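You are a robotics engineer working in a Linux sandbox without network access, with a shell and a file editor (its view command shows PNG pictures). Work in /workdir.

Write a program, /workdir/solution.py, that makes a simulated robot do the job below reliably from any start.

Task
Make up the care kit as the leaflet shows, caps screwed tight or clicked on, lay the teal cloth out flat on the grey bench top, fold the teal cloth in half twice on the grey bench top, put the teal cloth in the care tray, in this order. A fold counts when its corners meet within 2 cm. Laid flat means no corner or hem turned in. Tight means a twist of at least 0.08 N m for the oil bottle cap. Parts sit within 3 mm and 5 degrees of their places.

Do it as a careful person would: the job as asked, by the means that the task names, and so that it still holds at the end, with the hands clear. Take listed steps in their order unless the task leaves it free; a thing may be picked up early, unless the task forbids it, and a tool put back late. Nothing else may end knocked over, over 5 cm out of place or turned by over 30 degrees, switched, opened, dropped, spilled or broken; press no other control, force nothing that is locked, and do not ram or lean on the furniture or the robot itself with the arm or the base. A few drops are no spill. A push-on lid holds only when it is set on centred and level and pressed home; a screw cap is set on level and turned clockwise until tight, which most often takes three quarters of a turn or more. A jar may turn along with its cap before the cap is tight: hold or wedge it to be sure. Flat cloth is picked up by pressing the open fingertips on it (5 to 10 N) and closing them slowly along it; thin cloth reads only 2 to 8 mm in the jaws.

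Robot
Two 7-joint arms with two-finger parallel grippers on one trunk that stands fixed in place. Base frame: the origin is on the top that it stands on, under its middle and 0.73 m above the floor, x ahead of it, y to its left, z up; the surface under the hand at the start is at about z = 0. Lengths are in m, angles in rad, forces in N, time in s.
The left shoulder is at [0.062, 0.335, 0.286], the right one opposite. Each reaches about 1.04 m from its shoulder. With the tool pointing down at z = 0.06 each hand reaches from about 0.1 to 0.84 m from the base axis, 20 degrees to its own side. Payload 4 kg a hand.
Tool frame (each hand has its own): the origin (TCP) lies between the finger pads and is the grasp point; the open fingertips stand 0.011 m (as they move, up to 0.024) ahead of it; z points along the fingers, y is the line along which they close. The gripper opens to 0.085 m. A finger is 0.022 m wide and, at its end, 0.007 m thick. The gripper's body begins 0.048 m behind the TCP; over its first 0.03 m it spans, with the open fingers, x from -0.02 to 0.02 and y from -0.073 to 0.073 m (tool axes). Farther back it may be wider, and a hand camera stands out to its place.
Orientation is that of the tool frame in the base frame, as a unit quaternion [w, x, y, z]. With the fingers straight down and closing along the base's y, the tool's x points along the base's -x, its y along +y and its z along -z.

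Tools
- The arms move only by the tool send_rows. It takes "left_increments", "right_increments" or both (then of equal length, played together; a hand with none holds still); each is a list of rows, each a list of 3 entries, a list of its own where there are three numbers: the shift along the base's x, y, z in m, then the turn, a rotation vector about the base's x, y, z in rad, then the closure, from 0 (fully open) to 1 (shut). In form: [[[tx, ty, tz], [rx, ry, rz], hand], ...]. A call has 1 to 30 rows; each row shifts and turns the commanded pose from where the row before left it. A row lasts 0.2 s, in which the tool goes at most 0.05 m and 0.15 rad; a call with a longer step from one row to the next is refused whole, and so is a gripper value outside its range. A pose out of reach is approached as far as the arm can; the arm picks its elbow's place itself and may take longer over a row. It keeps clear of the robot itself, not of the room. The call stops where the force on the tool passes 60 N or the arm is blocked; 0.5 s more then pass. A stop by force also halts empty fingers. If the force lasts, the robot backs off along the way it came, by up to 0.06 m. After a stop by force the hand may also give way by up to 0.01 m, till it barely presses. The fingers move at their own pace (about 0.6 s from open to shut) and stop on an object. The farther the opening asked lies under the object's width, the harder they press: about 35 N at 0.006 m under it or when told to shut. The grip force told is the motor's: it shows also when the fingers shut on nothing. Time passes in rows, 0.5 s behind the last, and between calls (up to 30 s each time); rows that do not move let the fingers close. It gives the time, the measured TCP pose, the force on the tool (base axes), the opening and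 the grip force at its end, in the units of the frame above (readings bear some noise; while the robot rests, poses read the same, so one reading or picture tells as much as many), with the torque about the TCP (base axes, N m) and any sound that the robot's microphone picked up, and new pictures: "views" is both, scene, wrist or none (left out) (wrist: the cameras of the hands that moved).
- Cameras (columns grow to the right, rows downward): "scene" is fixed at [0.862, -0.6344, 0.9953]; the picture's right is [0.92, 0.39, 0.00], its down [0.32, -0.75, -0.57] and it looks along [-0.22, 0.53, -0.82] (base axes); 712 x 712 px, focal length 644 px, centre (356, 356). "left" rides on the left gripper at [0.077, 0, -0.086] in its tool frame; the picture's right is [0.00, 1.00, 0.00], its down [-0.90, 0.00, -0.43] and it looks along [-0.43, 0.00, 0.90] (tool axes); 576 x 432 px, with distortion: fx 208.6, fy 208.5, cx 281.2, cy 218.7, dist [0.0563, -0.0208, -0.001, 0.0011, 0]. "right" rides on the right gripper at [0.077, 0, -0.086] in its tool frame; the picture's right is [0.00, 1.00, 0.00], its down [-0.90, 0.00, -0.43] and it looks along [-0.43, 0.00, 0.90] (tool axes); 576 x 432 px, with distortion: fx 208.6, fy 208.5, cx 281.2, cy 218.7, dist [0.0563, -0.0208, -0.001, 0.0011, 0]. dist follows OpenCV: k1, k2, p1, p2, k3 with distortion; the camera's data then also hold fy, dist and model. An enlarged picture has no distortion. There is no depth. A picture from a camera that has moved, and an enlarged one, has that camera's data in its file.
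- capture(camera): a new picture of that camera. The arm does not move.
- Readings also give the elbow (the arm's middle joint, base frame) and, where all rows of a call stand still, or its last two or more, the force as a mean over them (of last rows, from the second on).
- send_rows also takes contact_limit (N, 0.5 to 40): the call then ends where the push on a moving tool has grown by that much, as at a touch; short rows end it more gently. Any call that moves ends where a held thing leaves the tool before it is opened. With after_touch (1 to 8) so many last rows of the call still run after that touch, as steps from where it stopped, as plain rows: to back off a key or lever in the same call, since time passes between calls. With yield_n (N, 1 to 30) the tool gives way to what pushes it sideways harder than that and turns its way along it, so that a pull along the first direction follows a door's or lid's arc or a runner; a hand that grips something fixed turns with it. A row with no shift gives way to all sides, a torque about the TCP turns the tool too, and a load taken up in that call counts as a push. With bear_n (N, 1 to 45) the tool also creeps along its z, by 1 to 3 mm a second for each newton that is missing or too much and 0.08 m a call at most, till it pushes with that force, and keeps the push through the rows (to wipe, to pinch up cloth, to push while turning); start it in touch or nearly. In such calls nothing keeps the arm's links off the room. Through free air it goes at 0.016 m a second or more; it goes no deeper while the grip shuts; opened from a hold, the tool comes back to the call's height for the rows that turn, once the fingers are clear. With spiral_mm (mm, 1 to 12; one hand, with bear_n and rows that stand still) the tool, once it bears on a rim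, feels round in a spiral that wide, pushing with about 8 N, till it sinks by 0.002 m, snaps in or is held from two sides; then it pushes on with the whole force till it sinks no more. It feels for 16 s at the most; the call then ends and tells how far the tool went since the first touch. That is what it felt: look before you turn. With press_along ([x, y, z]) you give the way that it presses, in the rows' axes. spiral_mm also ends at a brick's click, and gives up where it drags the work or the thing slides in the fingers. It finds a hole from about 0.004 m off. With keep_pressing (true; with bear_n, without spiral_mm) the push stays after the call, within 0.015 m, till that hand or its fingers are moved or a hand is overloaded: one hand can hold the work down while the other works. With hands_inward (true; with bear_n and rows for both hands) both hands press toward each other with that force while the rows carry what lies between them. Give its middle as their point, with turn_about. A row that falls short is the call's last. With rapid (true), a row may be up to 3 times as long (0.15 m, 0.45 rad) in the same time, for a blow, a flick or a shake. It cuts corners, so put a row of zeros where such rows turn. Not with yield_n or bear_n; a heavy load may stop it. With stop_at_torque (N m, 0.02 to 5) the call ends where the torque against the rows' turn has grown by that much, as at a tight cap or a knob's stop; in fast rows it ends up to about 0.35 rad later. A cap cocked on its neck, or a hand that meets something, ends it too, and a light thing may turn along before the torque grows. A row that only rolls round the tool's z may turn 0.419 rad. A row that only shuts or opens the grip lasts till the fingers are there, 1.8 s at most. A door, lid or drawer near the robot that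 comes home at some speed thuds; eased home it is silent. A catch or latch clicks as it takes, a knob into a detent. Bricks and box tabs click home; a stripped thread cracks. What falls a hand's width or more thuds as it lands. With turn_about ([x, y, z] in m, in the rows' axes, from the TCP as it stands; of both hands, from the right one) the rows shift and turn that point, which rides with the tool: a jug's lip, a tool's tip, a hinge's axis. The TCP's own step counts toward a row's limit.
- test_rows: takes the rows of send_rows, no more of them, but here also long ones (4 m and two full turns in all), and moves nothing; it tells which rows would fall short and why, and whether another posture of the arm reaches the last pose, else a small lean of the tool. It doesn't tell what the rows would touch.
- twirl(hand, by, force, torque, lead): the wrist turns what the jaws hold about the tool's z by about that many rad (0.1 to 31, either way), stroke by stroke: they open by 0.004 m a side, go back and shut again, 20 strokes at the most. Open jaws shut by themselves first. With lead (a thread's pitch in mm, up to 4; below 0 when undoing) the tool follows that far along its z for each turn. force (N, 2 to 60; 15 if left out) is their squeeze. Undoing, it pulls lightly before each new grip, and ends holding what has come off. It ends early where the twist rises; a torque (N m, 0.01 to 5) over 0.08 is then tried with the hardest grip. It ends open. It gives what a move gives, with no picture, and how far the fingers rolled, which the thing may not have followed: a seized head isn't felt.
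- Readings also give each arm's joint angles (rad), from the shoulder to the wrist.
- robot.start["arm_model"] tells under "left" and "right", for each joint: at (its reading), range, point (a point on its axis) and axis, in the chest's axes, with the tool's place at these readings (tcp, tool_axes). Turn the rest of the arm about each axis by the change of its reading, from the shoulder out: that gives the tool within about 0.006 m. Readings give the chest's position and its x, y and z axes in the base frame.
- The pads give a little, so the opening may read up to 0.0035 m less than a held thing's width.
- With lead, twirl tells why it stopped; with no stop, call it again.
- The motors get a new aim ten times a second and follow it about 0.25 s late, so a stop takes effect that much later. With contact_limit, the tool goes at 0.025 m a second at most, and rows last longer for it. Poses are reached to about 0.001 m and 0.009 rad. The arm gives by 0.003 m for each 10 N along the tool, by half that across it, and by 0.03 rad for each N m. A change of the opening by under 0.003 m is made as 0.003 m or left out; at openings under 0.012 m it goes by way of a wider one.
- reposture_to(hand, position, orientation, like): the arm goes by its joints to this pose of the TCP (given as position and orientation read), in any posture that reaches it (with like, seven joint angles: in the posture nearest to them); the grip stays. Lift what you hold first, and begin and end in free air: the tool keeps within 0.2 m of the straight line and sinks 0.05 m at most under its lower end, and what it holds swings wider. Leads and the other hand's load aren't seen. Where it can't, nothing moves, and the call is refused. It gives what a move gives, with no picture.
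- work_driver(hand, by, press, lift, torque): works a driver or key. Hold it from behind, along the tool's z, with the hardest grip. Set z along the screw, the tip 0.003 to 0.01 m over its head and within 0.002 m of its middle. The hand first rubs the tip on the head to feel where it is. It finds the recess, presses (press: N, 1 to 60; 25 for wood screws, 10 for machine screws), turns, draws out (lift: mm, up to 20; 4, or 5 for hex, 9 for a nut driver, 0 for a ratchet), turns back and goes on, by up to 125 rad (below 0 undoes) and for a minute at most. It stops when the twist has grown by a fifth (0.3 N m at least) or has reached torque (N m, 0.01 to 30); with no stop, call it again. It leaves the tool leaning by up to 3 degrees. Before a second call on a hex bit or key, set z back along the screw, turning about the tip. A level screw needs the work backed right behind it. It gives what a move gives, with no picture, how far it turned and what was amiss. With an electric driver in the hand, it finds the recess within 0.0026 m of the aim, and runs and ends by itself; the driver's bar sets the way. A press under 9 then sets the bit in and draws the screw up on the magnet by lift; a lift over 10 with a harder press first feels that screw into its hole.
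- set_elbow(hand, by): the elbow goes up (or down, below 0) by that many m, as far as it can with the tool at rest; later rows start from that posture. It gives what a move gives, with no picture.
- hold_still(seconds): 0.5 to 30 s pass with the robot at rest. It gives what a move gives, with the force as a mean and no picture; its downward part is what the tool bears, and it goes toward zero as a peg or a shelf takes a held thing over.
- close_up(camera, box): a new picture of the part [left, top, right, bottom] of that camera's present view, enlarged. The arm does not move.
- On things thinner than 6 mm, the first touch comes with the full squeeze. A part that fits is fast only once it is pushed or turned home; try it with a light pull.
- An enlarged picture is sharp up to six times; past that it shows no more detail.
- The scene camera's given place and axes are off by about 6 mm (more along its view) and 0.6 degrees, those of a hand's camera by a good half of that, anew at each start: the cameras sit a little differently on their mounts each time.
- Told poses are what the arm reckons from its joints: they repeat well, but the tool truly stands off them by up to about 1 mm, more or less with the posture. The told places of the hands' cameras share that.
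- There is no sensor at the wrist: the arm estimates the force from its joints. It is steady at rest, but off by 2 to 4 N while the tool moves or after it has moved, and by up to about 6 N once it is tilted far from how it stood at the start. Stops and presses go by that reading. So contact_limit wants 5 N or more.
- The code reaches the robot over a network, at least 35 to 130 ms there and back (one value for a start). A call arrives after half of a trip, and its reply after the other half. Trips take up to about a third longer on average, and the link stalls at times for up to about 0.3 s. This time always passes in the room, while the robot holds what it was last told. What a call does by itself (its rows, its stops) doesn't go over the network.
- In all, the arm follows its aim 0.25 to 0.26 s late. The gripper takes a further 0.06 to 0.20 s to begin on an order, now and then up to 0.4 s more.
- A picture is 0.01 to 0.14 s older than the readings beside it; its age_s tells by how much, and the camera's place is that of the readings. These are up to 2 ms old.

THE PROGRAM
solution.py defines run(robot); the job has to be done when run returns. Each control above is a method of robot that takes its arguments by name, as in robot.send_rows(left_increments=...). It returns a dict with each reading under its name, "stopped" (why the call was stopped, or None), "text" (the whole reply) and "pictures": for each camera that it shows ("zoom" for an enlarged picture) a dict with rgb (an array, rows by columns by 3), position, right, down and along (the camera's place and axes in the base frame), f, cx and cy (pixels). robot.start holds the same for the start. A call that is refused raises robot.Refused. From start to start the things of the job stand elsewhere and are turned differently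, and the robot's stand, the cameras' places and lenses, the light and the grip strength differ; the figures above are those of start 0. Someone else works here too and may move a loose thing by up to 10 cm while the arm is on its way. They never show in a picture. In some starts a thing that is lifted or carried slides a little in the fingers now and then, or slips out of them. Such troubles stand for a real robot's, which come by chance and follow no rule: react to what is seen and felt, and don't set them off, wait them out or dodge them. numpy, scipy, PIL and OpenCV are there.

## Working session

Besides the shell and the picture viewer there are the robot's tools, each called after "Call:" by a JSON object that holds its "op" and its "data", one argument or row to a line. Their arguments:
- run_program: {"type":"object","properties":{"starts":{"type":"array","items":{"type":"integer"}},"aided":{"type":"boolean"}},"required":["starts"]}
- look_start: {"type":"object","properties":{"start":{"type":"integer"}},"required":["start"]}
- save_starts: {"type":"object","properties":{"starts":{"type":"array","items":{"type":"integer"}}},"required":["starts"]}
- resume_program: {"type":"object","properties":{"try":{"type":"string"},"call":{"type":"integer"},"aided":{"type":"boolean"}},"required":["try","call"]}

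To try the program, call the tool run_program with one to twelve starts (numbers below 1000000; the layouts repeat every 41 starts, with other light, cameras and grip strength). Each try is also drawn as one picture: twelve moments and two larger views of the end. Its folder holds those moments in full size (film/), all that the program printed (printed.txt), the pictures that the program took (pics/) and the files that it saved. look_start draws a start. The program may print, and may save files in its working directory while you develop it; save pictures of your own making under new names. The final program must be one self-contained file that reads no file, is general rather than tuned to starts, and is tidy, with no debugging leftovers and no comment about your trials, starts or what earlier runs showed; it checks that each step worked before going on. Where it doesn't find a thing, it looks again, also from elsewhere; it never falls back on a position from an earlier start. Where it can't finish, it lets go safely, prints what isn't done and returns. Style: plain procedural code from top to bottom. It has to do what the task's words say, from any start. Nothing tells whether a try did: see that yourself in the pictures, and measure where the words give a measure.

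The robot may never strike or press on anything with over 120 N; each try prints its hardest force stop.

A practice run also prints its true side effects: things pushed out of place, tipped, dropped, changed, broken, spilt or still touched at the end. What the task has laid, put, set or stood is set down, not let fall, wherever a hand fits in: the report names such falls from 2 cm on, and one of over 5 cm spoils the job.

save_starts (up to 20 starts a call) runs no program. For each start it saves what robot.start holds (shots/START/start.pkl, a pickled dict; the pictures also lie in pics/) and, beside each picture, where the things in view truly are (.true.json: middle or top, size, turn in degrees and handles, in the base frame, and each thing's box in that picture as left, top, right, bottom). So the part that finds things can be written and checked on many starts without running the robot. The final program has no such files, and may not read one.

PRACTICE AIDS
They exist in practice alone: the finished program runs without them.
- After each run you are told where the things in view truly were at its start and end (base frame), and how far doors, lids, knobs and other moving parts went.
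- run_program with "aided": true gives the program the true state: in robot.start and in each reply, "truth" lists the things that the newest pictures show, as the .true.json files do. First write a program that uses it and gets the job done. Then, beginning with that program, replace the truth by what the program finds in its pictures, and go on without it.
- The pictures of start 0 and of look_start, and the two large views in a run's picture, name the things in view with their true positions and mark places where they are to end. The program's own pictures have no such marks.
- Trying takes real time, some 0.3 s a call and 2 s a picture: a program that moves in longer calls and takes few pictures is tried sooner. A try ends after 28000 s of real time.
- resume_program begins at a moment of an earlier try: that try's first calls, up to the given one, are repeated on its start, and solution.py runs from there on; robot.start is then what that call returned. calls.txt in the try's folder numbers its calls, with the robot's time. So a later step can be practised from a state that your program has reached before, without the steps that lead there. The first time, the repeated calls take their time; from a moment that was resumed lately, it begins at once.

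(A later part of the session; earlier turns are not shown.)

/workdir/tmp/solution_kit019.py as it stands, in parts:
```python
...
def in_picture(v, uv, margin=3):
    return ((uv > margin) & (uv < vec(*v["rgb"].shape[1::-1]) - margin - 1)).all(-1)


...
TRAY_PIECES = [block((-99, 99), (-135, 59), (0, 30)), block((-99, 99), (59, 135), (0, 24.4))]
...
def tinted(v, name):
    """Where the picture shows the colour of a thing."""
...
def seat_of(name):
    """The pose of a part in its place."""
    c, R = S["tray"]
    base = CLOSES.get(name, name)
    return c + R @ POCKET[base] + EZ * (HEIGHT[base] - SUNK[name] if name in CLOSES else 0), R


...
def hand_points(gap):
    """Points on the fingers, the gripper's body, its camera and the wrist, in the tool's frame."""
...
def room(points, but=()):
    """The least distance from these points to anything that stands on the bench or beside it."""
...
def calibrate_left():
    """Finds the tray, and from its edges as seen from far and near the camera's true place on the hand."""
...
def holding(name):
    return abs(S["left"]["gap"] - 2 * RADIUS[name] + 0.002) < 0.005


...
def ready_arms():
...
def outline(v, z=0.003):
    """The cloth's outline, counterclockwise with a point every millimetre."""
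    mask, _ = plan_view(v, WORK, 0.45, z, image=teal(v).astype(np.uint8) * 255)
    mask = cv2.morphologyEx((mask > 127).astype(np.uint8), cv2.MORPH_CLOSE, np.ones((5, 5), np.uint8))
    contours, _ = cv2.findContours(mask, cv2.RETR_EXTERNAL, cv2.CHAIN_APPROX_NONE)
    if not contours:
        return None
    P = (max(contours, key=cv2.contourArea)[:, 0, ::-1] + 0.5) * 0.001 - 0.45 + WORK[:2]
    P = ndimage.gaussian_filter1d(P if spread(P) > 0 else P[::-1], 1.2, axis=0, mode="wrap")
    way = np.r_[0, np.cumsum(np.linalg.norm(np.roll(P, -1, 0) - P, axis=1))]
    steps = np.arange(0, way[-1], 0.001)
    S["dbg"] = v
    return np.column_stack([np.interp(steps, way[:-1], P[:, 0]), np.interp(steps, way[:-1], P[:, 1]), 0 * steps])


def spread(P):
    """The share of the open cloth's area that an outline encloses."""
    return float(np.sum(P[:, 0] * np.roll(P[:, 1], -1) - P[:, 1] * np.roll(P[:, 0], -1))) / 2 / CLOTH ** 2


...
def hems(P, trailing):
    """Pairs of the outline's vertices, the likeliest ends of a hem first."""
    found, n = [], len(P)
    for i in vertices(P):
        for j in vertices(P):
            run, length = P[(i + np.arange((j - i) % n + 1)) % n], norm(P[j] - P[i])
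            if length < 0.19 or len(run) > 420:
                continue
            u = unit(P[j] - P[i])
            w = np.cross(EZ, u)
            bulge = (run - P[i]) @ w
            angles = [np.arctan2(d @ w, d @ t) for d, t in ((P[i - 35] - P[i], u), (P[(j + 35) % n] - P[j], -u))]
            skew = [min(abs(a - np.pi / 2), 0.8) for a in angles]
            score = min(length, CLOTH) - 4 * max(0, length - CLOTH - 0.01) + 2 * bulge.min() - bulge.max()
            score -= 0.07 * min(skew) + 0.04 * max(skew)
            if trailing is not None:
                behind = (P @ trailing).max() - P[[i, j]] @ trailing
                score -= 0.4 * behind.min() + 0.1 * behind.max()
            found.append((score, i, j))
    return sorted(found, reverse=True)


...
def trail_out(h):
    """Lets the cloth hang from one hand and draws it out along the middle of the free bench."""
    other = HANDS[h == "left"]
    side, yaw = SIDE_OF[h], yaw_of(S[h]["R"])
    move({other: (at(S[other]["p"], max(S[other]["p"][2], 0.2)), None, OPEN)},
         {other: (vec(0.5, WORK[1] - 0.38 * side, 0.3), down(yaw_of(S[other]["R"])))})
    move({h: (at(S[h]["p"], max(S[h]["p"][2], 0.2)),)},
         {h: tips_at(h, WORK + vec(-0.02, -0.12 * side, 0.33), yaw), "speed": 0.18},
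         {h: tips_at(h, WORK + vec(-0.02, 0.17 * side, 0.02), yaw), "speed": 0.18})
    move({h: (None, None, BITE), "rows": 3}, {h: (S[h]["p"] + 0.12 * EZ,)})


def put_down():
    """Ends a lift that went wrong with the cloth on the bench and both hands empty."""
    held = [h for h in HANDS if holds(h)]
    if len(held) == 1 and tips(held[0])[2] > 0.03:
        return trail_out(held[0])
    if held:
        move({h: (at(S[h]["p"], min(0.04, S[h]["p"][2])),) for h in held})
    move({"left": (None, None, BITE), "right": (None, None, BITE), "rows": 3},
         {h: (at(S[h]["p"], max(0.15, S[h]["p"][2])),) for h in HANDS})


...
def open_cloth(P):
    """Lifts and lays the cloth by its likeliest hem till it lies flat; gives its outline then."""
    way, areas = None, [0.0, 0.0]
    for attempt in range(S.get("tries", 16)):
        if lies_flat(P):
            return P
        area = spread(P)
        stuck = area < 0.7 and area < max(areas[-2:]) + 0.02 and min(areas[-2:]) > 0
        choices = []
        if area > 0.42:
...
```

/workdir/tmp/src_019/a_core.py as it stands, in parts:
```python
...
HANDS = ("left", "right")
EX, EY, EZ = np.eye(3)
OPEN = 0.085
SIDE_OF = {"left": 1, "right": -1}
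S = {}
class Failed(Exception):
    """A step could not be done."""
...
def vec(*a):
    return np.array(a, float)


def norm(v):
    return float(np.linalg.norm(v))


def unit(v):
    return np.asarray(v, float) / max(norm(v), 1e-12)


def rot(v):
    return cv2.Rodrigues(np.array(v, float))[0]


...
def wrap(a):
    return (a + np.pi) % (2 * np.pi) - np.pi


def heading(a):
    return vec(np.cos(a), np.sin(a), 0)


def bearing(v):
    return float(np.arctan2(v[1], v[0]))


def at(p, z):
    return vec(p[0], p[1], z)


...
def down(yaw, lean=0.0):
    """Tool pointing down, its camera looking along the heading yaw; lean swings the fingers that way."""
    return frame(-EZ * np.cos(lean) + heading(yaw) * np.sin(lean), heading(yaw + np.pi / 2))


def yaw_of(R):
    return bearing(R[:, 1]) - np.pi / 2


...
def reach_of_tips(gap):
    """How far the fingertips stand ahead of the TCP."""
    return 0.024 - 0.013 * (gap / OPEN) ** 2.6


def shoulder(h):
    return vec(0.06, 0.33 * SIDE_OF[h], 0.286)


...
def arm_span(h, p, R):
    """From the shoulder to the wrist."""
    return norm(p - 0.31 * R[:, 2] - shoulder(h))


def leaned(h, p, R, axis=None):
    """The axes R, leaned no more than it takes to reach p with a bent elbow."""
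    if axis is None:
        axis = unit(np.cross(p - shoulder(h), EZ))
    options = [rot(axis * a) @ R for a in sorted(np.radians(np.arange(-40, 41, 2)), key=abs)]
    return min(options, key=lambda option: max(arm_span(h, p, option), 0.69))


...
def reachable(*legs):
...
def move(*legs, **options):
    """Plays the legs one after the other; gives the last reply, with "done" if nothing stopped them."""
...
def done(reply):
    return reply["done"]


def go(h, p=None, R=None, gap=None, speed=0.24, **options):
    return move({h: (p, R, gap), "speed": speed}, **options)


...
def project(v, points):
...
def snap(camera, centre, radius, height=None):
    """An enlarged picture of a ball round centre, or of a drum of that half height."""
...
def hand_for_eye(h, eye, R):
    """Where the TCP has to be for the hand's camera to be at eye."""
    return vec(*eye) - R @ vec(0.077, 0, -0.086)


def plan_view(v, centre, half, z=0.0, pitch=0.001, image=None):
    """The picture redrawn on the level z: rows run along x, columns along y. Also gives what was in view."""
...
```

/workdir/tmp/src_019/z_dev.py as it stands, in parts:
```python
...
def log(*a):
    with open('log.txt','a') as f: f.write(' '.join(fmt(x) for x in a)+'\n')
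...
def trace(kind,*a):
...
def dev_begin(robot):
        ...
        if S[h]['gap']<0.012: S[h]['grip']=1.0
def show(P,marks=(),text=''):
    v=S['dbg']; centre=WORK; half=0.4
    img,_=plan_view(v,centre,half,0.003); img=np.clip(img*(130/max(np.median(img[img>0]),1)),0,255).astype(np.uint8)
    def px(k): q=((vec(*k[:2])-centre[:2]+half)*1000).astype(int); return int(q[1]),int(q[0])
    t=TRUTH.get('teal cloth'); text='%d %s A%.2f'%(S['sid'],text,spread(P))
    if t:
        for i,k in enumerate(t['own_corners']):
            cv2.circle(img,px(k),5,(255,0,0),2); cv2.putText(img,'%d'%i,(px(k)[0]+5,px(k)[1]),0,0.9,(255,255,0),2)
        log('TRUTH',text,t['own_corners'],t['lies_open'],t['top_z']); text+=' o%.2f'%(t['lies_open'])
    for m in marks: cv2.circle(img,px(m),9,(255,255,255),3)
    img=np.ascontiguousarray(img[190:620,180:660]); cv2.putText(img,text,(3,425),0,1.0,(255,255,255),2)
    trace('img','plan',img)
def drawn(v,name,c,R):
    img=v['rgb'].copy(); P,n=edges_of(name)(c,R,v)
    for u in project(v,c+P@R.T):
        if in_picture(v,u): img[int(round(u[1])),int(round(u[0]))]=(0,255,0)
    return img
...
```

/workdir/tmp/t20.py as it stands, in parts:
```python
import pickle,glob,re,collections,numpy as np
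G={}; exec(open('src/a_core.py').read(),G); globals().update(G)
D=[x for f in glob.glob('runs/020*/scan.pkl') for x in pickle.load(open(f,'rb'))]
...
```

```bash
cd /workdir
python3 - <<'E'
import re
s=open('src/a_core.py').read()
s=s.replace('''def leaned(h, p, R, axis=None):''','''def leaned(h, p, R, axis=None, span=0.69):''').replace("max(arm_span(h, p, option), 0.69))","max(arm_span(h, p, option), span))")
open('src/a_core.py','w').write(s)
E
cat > src/c_cloth.py <<'E'


# ---------------------------------------------------------------- seeing the cloth

CLOTH = 0.293


def free_middle():
    """The middle of the bench between the leaflet, the front edge and the tray."""
    c, R = S["tray"]
    return vec(0.548, min(-0.03, (c + np.vstack(TRAY_PIECES) @ R.T)[:, 1].min() - 0.19), 0)


def outline(v, centre, z):
    """The cloth's outline, counterclockwise with a point every millimetre."""
    mask, _ = plan_view(v, centre, 0.45, z, image=tinted(v, "cloth"))
    mask = cv2.morphologyEx((mask > 0.5).astype(np.uint8), cv2.MORPH_CLOSE, np.ones((5, 5), np.uint8))
    contours, _ = cv2.findContours(mask, cv2.RETR_EXTERNAL, cv2.CHAIN_APPROX_NONE)
    if not contours or max(map(cv2.contourArea, contours)) < 3000:
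        return None
    P = (max(contours, key=cv2.contourArea)[:, 0, ::-1] + 0.5) * 0.001 - 0.45 + centre[:2]
    P = ndimage.gaussian_filter1d(P if spread(P) > 0 else P[::-1], 1.2, axis=0, mode="wrap")
    way = np.r_[0, np.cumsum(np.linalg.norm(np.roll(P, -1, 0) - P, axis=1))]
    steps = np.arange(0, way[-1], 0.001)
    S["dbg"] = v
    return np.column_stack([np.interp(steps, way[:-1], P[:, 0]), np.interp(steps, way[:-1], P[:, 1]), 0 * steps])


def spread(P):
    """The share of the open cloth's area that an outline encloses."""
    return float(np.sum(P[:, 0] * np.roll(P[:, 1], -1) - P[:, 1] * np.roll(P[:, 0], -1))) / 2 / CLOTH ** 2


def look_at_cloth(centre=None, z=0.003):
    """The outline from above; looks again from elsewhere while the cloth is not wholly in view."""
    centre = free_middle() if centre is None else centre
    for shift in (0.25, -0.15, 0.4, 0):
        p = hand_for_eye("left", at(centre + 0.05 * EX, 0.43), down(-np.pi))
        move({h: (at(S[h]["p"], max(S[h]["p"][2], 0.2)), None, OPEN) for h in HANDS},
             {"left": (p, leaned("left", p, down(-np.pi), span=0.7)), "right": (vec(0.42, -0.45, 0.28), down(-np.pi))})
        v = snap("left", centre, 0.29, 0.0)
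        P = outline(v, centre, z)
        if P is not None and in_picture(v, project(v, P), 6).all():
            return P
        centre = free_middle() + shift * EY if P is None else P.mean(0)
    raise Failed("the cloth was not found")


def turning(P, reach):
    before, after = P - np.roll(P, reach, 0), np.roll(P, -reach, 0) - P
    return np.arctan2(np.cross(before, after)[:, 2], (before * after).sum(1))


def vertices(P):
    turn = turning(P, 10) + turning(P, 22)
    return np.flatnonzero((turn == ndimage.maximum_filter1d(turn, 31, mode="wrap")) & (turn > 1.1))


def inward(P, i):
    return unit(unit(P[i - 40] - P[i]) + unit(P[(i + 40) % len(P)] - P[i]))


def four_sides(P):
    """Fits four straight sides to an outline. Gives their corners, counterclockwise, and how far it strays from them."""
    u = heading(np.radians(cv2.minAreaRect((P[:, :2] * 1000).astype(np.float32))[2]))
    w = np.cross(EZ, u)
    ends = [int(np.argmax(P @ d)) for d in (u + w, w - u, -u - w, u - w)]
    normals, offsets = [], []
    for i, j in zip(ends, ends[1:] + ends[:1]):
        side = P[(i + np.arange((j - i) % len(P) + 2)) % len(P), :2]
        dx, dy, x, y = cv2.fitLine((1000 * side).astype(np.float32), cv2.DIST_L1, 0, 0.01, 0.01)[:, 0]
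        normal = vec(dy, -dx) * np.sign(vec(dx, dy) @ (side[-1] - side[0]))
        normals.append(normal)
        offsets.append(normal @ vec(x, y) / 1000)
    normals, offsets = np.array(normals), np.array(offsets)
    K = np.array([at(np.linalg.lstsq(normals[[k - 1, k]], offsets[[k - 1, k]], rcond=None)[0], 0) for k in range(4)])
    return K, float(abs((P[:, :2] @ normals.T - offsets).max(1)).max())


def sides_of(K):
    return np.linalg.norm(np.roll(K, -1, 0) - K, axis=1)


def lies_flat(P, slack):
    """Whether the outline has the open cloth's sides and corners, but for so much."""
    K, stray = four_sides(P)
    cut = np.linalg.norm(P[:, None] - K, axis=2).min(0)
    trace("FLAT", slack, spread(P), sides_of(K), cut, stray)
    return sides_of(K).min() > CLOTH - slack and cut.max() < 0.8 * slack and stray < 0.004 + 0.5 * slack


def hems(P, trailing):
    """Pairs of the outline's vertices, the likeliest ends of a hem first."""
    found, n = [], len(P)
    for i, j in itertools.permutations(vertices(P), 2):
        run, length = P[(i + np.arange((j - i) % n + 1)) % n], norm(P[j] - P[i])
        if length < 0.19 or len(run) > 420:
            continue
        u = unit(P[j] - P[i])
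        w = np.cross(EZ, u)
        bulge = (run - P[i]) @ w
        angles = [np.arctan2(d @ w, d @ t) for d, t in ((P[i - 35] - P[i], u), (P[(j + 35) % n] - P[j], -u))]
        skew = [min(abs(a - np.pi / 2), 0.8) for a in angles]
        score = min(length, CLOTH) - 4 * max(0, length - CLOTH - 0.01) + 2 * bulge.min() - bulge.max()
        score -= 0.07 * min(skew) + 0.04 * max(skew)
        if trailing is not None and spread(P) < 0.7:
            behind = (P @ trailing).max() - P[[i, j]] @ trailing
            score -= 0.4 * behind.min() + 0.1 * behind.max()
        found.append((score, i, j))
    return sorted(found, reverse=True)


# ---------------------------------------------------------------- handling the cloth

BITE = 0.04


def tips(h):
    return S[h]["p"] + reach_of_tips(S[h]["gap"]) * S[h]["R"][:, 2]


def holds(h):
    return 0.0007 < S[h]["gap"] < 0.03


def yaw_range(h, p):
    """The yaws that the last wrist joint allows at p, with some room."""
    middle = bearing(p - shoulder(h)) - np.pi * SIDE_OF[h]
    return middle - 2.72, middle + 2.72


def tips_at(h, p, yaw, gap=0.0, splay=0 * EZ, level=True):
    """The pose with the fingertips' lowest edge at p; level keeps both fingers at one height."""
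    R = rot(splay) @ down(np.clip(yaw, *yaw_range(h, p)))
    R = leaned(h, p + 0.02 * EZ, R, R[:, 1] if level else None, 0.675)
    return p + EZ * 0.011 * abs(R[2, 0]) - reach_of_tips(gap) * R[:, 2], R, gap


def easy_yaw(h, p, closing, turn=0.0, later=None, outward=0 * EZ):
    """Of the two yaws that close the fingers along a line, the one that suits the wrist now and after a turn."""
    def cost(yaw):
        over = [abs(a - np.clip(a, *yaw_range(h, q))) for a, q in ((yaw, p), (yaw + turn, p if later is None else later))]
        return 2 * over[0] + over[1] + heading(yaw) @ outward
    return min(bearing(closing) + np.pi * np.arange(-3.5, 4), key=cost)


def fits(poses):
    """Whether hands in these poses are in reach and clear of the things and of each other."""
    points = [p + 0.005 * EZ + hand_points(gap) @ R.T for p, R, gap in poses.values()]
    if len(points) == 2 and np.linalg.norm(points[0][:, None] - points[1], axis=2).min() < 0.02:
        return False
    return room(np.vstack(points), ["bench"]) > 0.006 and all(arm_span(h, p, R) < 0.695 for h, (p, R, _) in poses.items())


def way_onto(poses):
    """Legs that turn the hands while they are high and well apart, and then set them down."""
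    return [{h: (p + vec(0, 0.08 * SIDE_OF[h], 0.17), R, gap) for h, (p, R, gap) in poses.items()},
            {h: (p + 0.07 * EZ, R, gap) for h, (p, R, gap) in poses.items()}, poses]


def lift_off(hands):
    move({h: (S[h]["p"] + 0.08 * EZ,) for h in hands}, {h: (S[h]["p"] + vec(0, 0.05 * SIDE_OF[h], 0.19),) for h in hands})


def pinch(poses):
    """Presses the open fingers on the cloth and shuts them slowly."""
    if done(move(*way_onto(poses))):
        move({**{h: () for h in poses}, "rows": 3}, {**{h: (None, None, 0.0) for h in poses}, "rows": 5, "ease": True},
             {"rows": 1}, bear_n=7)
    trace("GAPS", [S[h]["gap"] for h in poses])
    return all(map(holds, poses))


def unpinch(outward, by=0.003):
    """Opens the fingers while they press, so that the outer ones smooth the pleats outward, and lifts off."""
    move({**{h: () for h in outward}, "rows": 2},
         {**{h: (S[h]["p"] + d * (BITE / 2 + by), None, BITE) for h, d in outward.items()}, "rows": 4, "ease": True}, bear_n=5)
    lift_off(outward)


def trail_out(h):
    """Lets the cloth hang from one hand and draws it out along the middle of the free bench."""
    other, side, middle = HANDS[h == "left"], SIDE_OF[h], free_middle() - 0.02 * EX
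    move({other: (at(S[other]["p"], max(S[other]["p"][2], 0.2)), None, OPEN)},
         {other: (vec(0.45, -0.47 * side, 0.3), down(yaw_of(S[other]["R"])))})
    yaw = easy_yaw(h, tips(h), S[h]["R"][:, 1], outward=-heading(yaw_of(S[h]["R"])) * 9)
    move({h: (at(S[h]["p"], max(S[h]["p"][2], 0.25)),)},
         {h: tips_at(h, middle + vec(0, -0.16 * side, 0.35), yaw, level=False), "speed": 0.18},
         {h: tips_at(h, middle + vec(0, 0.15 * side, 0.015), yaw, level=False), "speed": 0.18})
    move({h: (None, None, BITE), "rows": 3})
    lift_off([h])


def put_down():
    """Ends a lift that went wrong with the cloth on the bench and both hands empty."""
    held = [h for h in HANDS if holds(h)]
    if len(held) == 1 and tips(held[0])[2] > 0.05:
        return trail_out(held[0])
    if held:
        move({h: (at(S[h]["p"], min(0.04, S[h]["p"][2])),) for h in held}, contact_limit=10)
    move({"left": (None, None, BITE), "right": (None, None, BITE), "rows": 3})
    lift_off([h for h in HANDS if S[h]["p"][2] < 0.15] or HANDS)


def abreast(stroke, middle, share=1.0, speed=0.18):
    """A leg that brings the two pinches either side of middle, with a share of the stroke's turn made."""
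    leg, turn = {"speed": speed}, share * stroke["turn"]
    for h, side in SIDE_OF.items():
        out = side * heading(stroke["line"] + turn)
        leg[h] = tips_at(h, middle + out * stroke["span"] / 2, stroke["yaws"][h] + turn, 0.0,
                         np.cross(EZ, out) * stroke["splay"], share == 0 or middle[2] < 0.03 and stroke["level"])
    return leg


def plan_stroke(holds_on, goals, level=False):
    """Plans to pinch the cloth with both hands and lay it down elsewhere, the pinched edge leading.

    holds_on: choices of two points, the lines to close the fingers along, and the side that is to lead.
    goals: choices of the way to lay it and where the pinches are to end.
    """
    strokes = []
    for (ends, closings, outer), order, (way, end) in itertools.product(holds_on, (1, -1), goals):
        ends, closings = ends[::order], closings[::order]
        line, span = np.pi / 2 + wrap(bearing(ends[0] - ends[1]) - np.pi / 2), norm(ends[0] - ends[1])
        outer = heading(line + np.pi / 2) * np.sign(outer @ heading(line + np.pi / 2))
        turn = wrap(bearing(way) - bearing(outer))
        if max(abs(line - np.pi / 2), abs(line + turn - np.pi / 2)) > 2.05:
            continue
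        stroke = dict(line=line, turn=turn, span=span, way=way, end=end, start=(ends[0] + ends[1]) / 2, level=level,
                      splay=0.09 * (span < 0.17), yaws={}, poses={}, closings=dict(zip(HANDS, closings)))
        for h, p, closing in zip(HANDS, ends, closings):
            out = SIDE_OF[h] * heading(line)
            yaw = easy_yaw(h, p, closing, turn, end + rot(EZ * turn) @ out * span / 2, out * (0.1 if span > 0.17 else 9))
            stroke["yaws"][h] = yaw
            stroke["poses"][h] = tips_at(h, p + 0.003 * EZ, yaw, BITE, np.cross(EZ, out) * stroke["splay"])
        lean = max(np.arccos(-R[2, 2]) for _, R, _ in stroke["poses"].values())
        if lean < 0.45 and fits(stroke["poses"]):
            strokes.append((abs(turn) + 4 * lean + 0.5 * abs(line + turn - np.pi / 2), stroke))
    for cost, stroke in sorted(strokes, key=lambda s: s[0]):
        if reachable(*way_onto(stroke["poses"]), abreast(stroke, at(stroke["start"], 0.15), 0), abreast(stroke, stroke["end"] + 0.05 * EZ)):
            trace("STROKE", cost, np.degrees([stroke["line"], stroke["turn"], *stroke["yaws"].values()]).round(), stroke["span"], stroke["way"])
            return stroke
    trace("NOSTROKE", len(strokes))
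    return None


def pull_taut(stroke, limit):
    """Draws the hands slowly apart, up to a span or till the cloth is taut, and leaves it just so."""
    for _ in range(6):
        span = norm(tips("left") - tips("right"))
        if span > limit - 0.004 or not all(map(holds, HANDS)):
            break
        before = S["right"]["force"][1] - S["left"]["force"][1]
        rows = int((limit - span) / 0.004) + 1
        move({**{h: (S[h]["p"] + side * EY * (limit - span) / 2,) for h, side in SIDE_OF.items()}, "rows": rows}, contact_limit=3.5)
        if S["right"]["force"][1] - S["left"]["force"][1] > max(before + 2, 3):
            span = norm(tips("left") - tips("right")) - 0.008
            break
    trace("SPAN", stroke["span"], limit, span, S["left"]["force"], S["right"]["force"])
    stroke["span"] = span


def lift_and_lay(stroke, length, limit=0.0, run_up=0.056, over=0.0):
    """Does a stroke, with so much cloth hanging under the fingers; tells whether it ended with both still holding."""
    if not pinch(stroke["poses"]):
        return False
    start, way, end = stroke["start"], stroke["way"], stroke["end"]
    top = max(over, end[2]) + length + 0.026
    midway = at(end - way * (length + run_up) * 0.55, top)
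    legs = [abreast(stroke, at(start, z), 0, 0.15) for z in (0.02, min(top, 0.15))]
    legs += [abreast(stroke, at(start + t * (midway - start), top), t) for t in (0.33, 0.67, 1)]
    if not done(move(*legs)):
        return False
    if limit > stroke["span"]:
        pull_taut(stroke, limit)
    first = end - way * (length + run_up) + EZ * (length + 0.026)
    if not all(map(holds, HANDS)) or not done(move(abreast(stroke, first, speed=0.12), {"rows": 4})):
        return False
    snap("scene", at(first, length / 2), length / 2 + 0.1)
    path = ((length - 0.03 + run_up / 2, length - 0.029, 0.24), (0.055 + run_up / 7, 0.051, 0.18), (0.013, 0.012, 0.14), (0, 0, 0.05))
    return done(move(*[abreast(stroke, end - back * way + z * EZ, speed=speed) for back, z, speed in path])) and all(map(holds, HANDS))


def ease_off(way):
    """Opens the fingers from a fold, tips its pleats forward and lifts off."""
    move({**{h: (None, None, 0.024) for h in HANDS}, "rows": 3},
         {**{h: (S[h]["p"] + 0.022 * way + 0.004 * EZ,) for h in HANDS}, "speed": 0.05})
    lift_off(HANDS)


# ---------------------------------------------------------------- opening, folding and stowing the cloth

def smooth_out(P):
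    """Presses on opposite corners and draws them apart, one diagonal after the other."""
    for diagonal in (vec(1, 1, 0), vec(-1, 1, 0)):
        K = four_sides(P)[0]
        ends = K[np.argmax(K @ diagonal)], K[np.argmin(K @ diagonal)]
        out = {h: side * unit(ends[0] - ends[1]) for h, side in SIDE_OF.items()}
        ends = [P[np.argmax(P @ out[h])] for h in HANDS]
        short = CLOTH * 2 ** 0.5 - norm(ends[0] - ends[1])
        inset = (0.02, 0.034, 0.024)[S["sid"] % 3]
        poses = {h: tips_at(h, p - inset * out[h] + 0.003 * EZ, easy_yaw(h, p, out[h])) for h, p in zip(HANDS, ends)}
        trace("SMOOTH", S["sid"] % 3, short)
        if not fits(poses) or not reachable(*way_onto(poses)) or not done(move(*way_onto(poses))):
            continue
        by = short / 2 + (0.004, 0.004, 0.03)[S["sid"] % 3]
        move({"left": (), "right": (), "rows": 2}, {**{h: (S[h]["p"] + by * out[h],) for h in HANDS}, "speed": 0.025}, bear_n=5)
        if S["sid"] % 3 == 1:
            unpinch(out)
        else:
            lift_off(HANDS)
        P = look_at_cloth()
        show(P, [], "smoothed")
    return P


def by_one_hand(P, attempt):
    """Draws the cloth out by one of the points that stick out farthest."""
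    points = sorted(vertices(P), key=lambda k: -norm(P[k] - P.mean(0)) + 0.04 * np.sin(7.0 * attempt + k))
    for k, depth, h in itertools.product([*points, *range(0, len(P), 50)], (0.03,), HANDS[::-1]):
        p = P[k] + depth * inward(P, k)
        poses = {h: tips_at(h, p + 0.003 * EZ, easy_yaw(h, p, inward(P, k)), BITE)}
        if fits(poses):
            show(P, [p], "one")
            if h == "right":
                go("left", vec(0.45, 0.47, 0.3))
            return trail_out(h) if pinch(poses) else put_down()
    raise Failed("there is no way to take the cloth")


def open_cloth():
    """Lifts and lays the cloth by its likeliest hem till it lies flat; gives its outline then."""
    middle, trailing, areas = free_middle(), None, [0.0, 0.0]
    goals = [(way, middle + 0.133 * way + 0.004 * EZ) for way in (EX, -EX)]
    for attempt in range(S.get("tries", 24)):
        P = look_at_cloth()
        if lies_flat(P, 0.034):
            show(P, [], "near")
            P = smooth_out(P)
            if lies_flat(P, 0.018):
                return P
        area, choices = spread(P), []
        for score, i, j in hems(P, trailing)[:4] if area > 0.42 else ():
            if score > 0.12:
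                choices.append((i, j, 0.036, [np.cross(P[j] - P[i], EZ)], 0.208 if area > 0.7 else 0.3))
        few = np.arange(0, len(P), 4)
        far = np.linalg.norm(P[few, None] - P[few], axis=2)
        i, j = few[list(np.unravel_index(np.argmax(far), far.shape))]
        if far.max() > 0.2:
            choices.append((i, j, 0.028, [side * np.cross(P[j] - P[i], EZ) for side in (1, -1)], 0.33))
        stuck, stroke = area < 0.6 and area < max(areas[-2:]) + 0.02 and min(areas[-2:]) > 0, None
        for i, j, inset, outers, limit in [] if stuck else choices:
            ends, outward = [P[k] + inset * inward(P, k) for k in (i, j)], [-inward(P, k) for k in (i, j)]
            stroke = plan_stroke([(ends, outward, outer) for outer in outers], goals, True)
            if stroke:
                break
        if not stroke:
            by_one_hand(P, attempt)
            trailing, areas = None, [0.0, 0.0]
            continue
        show(P, ends, "hem" if len(outers) == 1 else "ends")
        stroke["span"] -= 0.03 if area > 0.7 else 0.015
        if lift_and_lay(stroke, 0.255, limit):
            unpinch({h: rot(EZ * stroke["turn"]) @ d for h, d in stroke["closings"].items()})
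            trailing = -stroke["way"]
            areas.append(area)
        elif max(tips(h)[2] for h in HANDS) < 0.02:
            unpinch(stroke["closings"])
        else:
            put_down()
    raise Failed("the cloth would not lie flat")


def fold(P, goals):
    """Pinches an oblong at both ends of the line that halves its longer sides, and lays it down doubled."""
    K = four_sides(P)[0]
    holds_on = []
    for k in (0, 1):
        if sides_of(K)[k] > 0.8 * CLOTH:
            a, b = (K[k] + K[k + 1]) / 2, (K[k + 2] + K[k - 1]) / 2
            along = np.cross(EZ, unit(a - b))
            holds_on += [([a - 0.018 * unit(a - b), b + 0.018 * unit(a - b)], [along, along], side * along) for side in (1, -1)]
    stroke = plan_stroke(holds_on, goals)
    if not stroke:
        return False
    show(P, [p for p, _, _ in stroke["poses"].values()], "fold")
    if not lift_and_lay(stroke, CLOTH / 2 - 0.018):
        put_down()
        return False
    ease_off(stroke["way"])
    return True


def stow(P, outer):
    """Pinches the folded cloth along its last fold and lays it into the tray's compartment."""
    K = four_sides(P)[0]
    k = np.argmax((K + np.roll(K, 1, 0)) @ outer)
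    along = unit(K[k] - K[k - 1])
    outer = np.cross(along, EZ)
    depth = (0.028, 0.014)[S["sid"] % 2]
    ends = [K[k] - 0.018 * along - depth * outer, K[k - 1] + 0.018 * along - depth * outer]
    c, R = S["tray"]
    stroke = plan_stroke([(ends, [outer, outer], outer)], [(-R[:, 1], c + R @ vec(0, -0.122 + depth + 0.018, 0.017))])
    if not stroke:
        return False
    show(P, ends, "stow %.3f" % depth)
    if not lift_and_lay(stroke, CLOTH / 2 - depth - 0.018, run_up=0.024, over=0.03 + 0.085 * (R[1, 1] < -0.4)):
        put_down()
        return False
    ease_off(0.5 * stroke["way"])
    return True
E
python3 - <<'E'
s=open('/workdir/src/z_dev.py').read()
a=s.index('def show('); b=s.index('def drawn(')
s=s[:a]+'''def show(P,marks=(),text=''):
    v=S['dbg']; centre=at(P.mean(0),0); centre=free_middle() if centre[1]<0.15 else centre; half=0.24
    img,_=plan_view(v,centre,half,0.003); img=np.clip(img*(130/max(np.median(img[img>0]),1)),0,255).astype(np.uint8)
    def px(k): q=((vec(*k[:2])-centre[:2]+half)*1000).astype(int); return int(q[1]),int(q[0])
    t=TRUTH.get('teal cloth'); text='%d %s A%.2f'%(S['sid'],text,spread(P))
    for q in P[::6]: cv2.circle(img,px(q),1,(255,255,255),-1)
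    if t:
        for i,k in enumerate(t['own_corners']):
            cv2.circle(img,px(k),4,(255,0,0),2); cv2.putText(img,'%d'%i,(px(k)[0]+5,px(k)[1]),0,0.8,(255,255,0),2)
        C=np.array(t['own_corners']); d=np.sort([norm(C[i]-C[j]) for i in range(4) for j in range(i)])
        log('TRUTH',text,t['lies_open'],t['top_z'],'pairs',np.round(1000*d),t['own_corners']); text+=' o%.2f'%(t['lies_open'])
    for m in marks: cv2.circle(img,px(m),9,(255,255,255),3)
    img=np.ascontiguousarray(img[20:460]); cv2.putText(img,text,(3,435),0,0.9,(255,255,255),2)
    S['shown']=S.get('shown',0)+1
    trace('img','%02d_plan'%S['shown'],img)
'''+s[b:]
open('/workdir/src/z_dev.py','w').write(s)
E
cat > exp/c8.py <<'E'
def run(robot):
    dev_begin(robot); S['tries']=8
    try:
        ready_arms(); calibrate_left()
        S['things']={n:seat_of(n) for n in NAMES}
        m=free_middle()
        for round in range(2):
            P=open_cloth()
            if not fold(P,[(heading(a),m+0.03*EY+0.058*heading(a)+0.007*EZ) for a in (np.pi/2+0.1,-np.pi/2+0.1,np.pi/2-0.1,-np.pi/2-0.1)]): continue
            P=look_at_cloth(); log('SIDES',*four_sides(P),sides_of(four_sides(P)[0])); snap('left',P.mean(0),0.16,0.0)
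            way=EX*np.sign(-S['tray'][1][:,1]@vec(1,0.3,0))
            if not fold(P,[(way,m+0.03*EY+0.058*way+0.01*EZ)]): continue
            P=look_at_cloth(); log('SIDES',*four_sides(P),sides_of(four_sides(P)[0])); snap('left',P.mean(0),0.12,0.0)
            if not stow(P,way): continue
            P=look_at_cloth(S['tray'][0]-0.035*S['tray'][1][:,1],0.01); show(P,[],'end'); snap('left',P.mean(0),0.12,0.0)
            break
    except Failed as e:
        log('FAILED',e); print('FAILED',e); show(look_at_cloth(),[],'failed')
E
./build.sh exp/c8.py; cat mock.py; cat mockk.py | head -40
```

```text
1690 solution.py
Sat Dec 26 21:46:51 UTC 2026
import sys,os,pickle,glob,numpy as np,runpy
from scipy.spatial.transform import Rotation as Ro
from tools import *
class Mock:
    class Refused(Exception): pass
    def __init__(s,n,pics):
        s.start=start(n); s.r={k:v for k,v in s.start.items() if k not in('pictures','arm_model')}; s.pics=pics; s.k=0; s.r['text']='chest axes\n'
    def send_rows(s,left_increments=None,right_increments=None,**o):
        for h,rows in (('left',left_increments),('right',right_increments)):
            if not rows: continue
            assert len(rows)<=30
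            p=np.array(s.r[h+'_position']); w,x,y,z=s.r[h+'_orientation']; R=Ro.from_quat([x,y,z,w])
            for t,r,g in rows:
                assert np.linalg.norm(t)<=0.0501*(3 if o.get('rapid') else 1) and np.linalg.norm(r)<=0.1501*3,(t,r)
                p=p+t; R=Ro.from_rotvec(r)*R
            x,y,z,w=R.as_quat(); s.r[h+'_position']=p.tolist(); s.r[h+'_orientation']=[w,x,y,z]; s.r[h+'_finger_gap']=max(0.0019,0.085*(1-g))
        s.r['clock']+=1; s.r['stopped']=None
        return dict(s.r)
    def capture(s,camera): return dict(s.r)
    def test_rows(s,**o): return {'text':'every row is in reach','stopped':None}
    def close_up(s,camera,box):
        f=s.pics[s.k%len(s.pics)]; s.k+=camera!='scene'; v=pickle.load(open(f,'rb'))
        pic=dict(rgb=rd(f[:-3]+'png'),position=v['told_p'],right=v['told_R'][:,0],down=v['told_R'][:,1],along=v['told_R'][:,2],f=v['f'],cx=v['cx'],cy=v['cy'])
        return dict(s.r,pictures={'zoom':pic})
if __name__=='__main__':
    pics=[os.path.abspath(f) for f in sys.argv[1:]]
    os.makedirs('tmp/mock',exist_ok=True); os.system('rm -f tmp/mock/*'); os.chdir('tmp/mock')
    runpy.run_path('/workdir/solution.py')['run'](Mock(9,pics))
import sys,os,time
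from mock import *
s=int(sys.argv[1]); pics=[os.path.abspath(f'runs/014_start{s}/v{k:03d}.pkl') for k in range(1,5)]
os.makedirs('tmp/mock',exist_ok=True); os.system('rm -f tmp/mock/*'); os.chdir('tmp/mock')
G={}; exec(compile(open('/workdir/solution.py').read(),'solution.py','exec'),G); S=G['S']
class M(Mock):
    def twirl(s,**k): return dict(s.r,text='chest axes'+' '*70)
    def reposture_to(s,hand,position,orientation,like): s.r[hand+'_position']=position; s.r[hand+'_orientation']=orientation; s.r[hand+'_joint angles']=like; return dict(s.r)
    def hold_still(s,seconds): return dict(s.r)
def keep(f):
    def g(*a):
        old=dict(S['things']),S['tray'],S.get('grip'); G[f+'_'](*a); S['things'],S['tray'],S['grip']=old; return True
    G[f+'_']=G[f]; G[f]=g
for f in ('follow','follow_tray','check_grip'): keep(f)
G['holding']=lambda n: True
t=time.time(); G['run'](M(s,pics)); print(time.time()-t)
```

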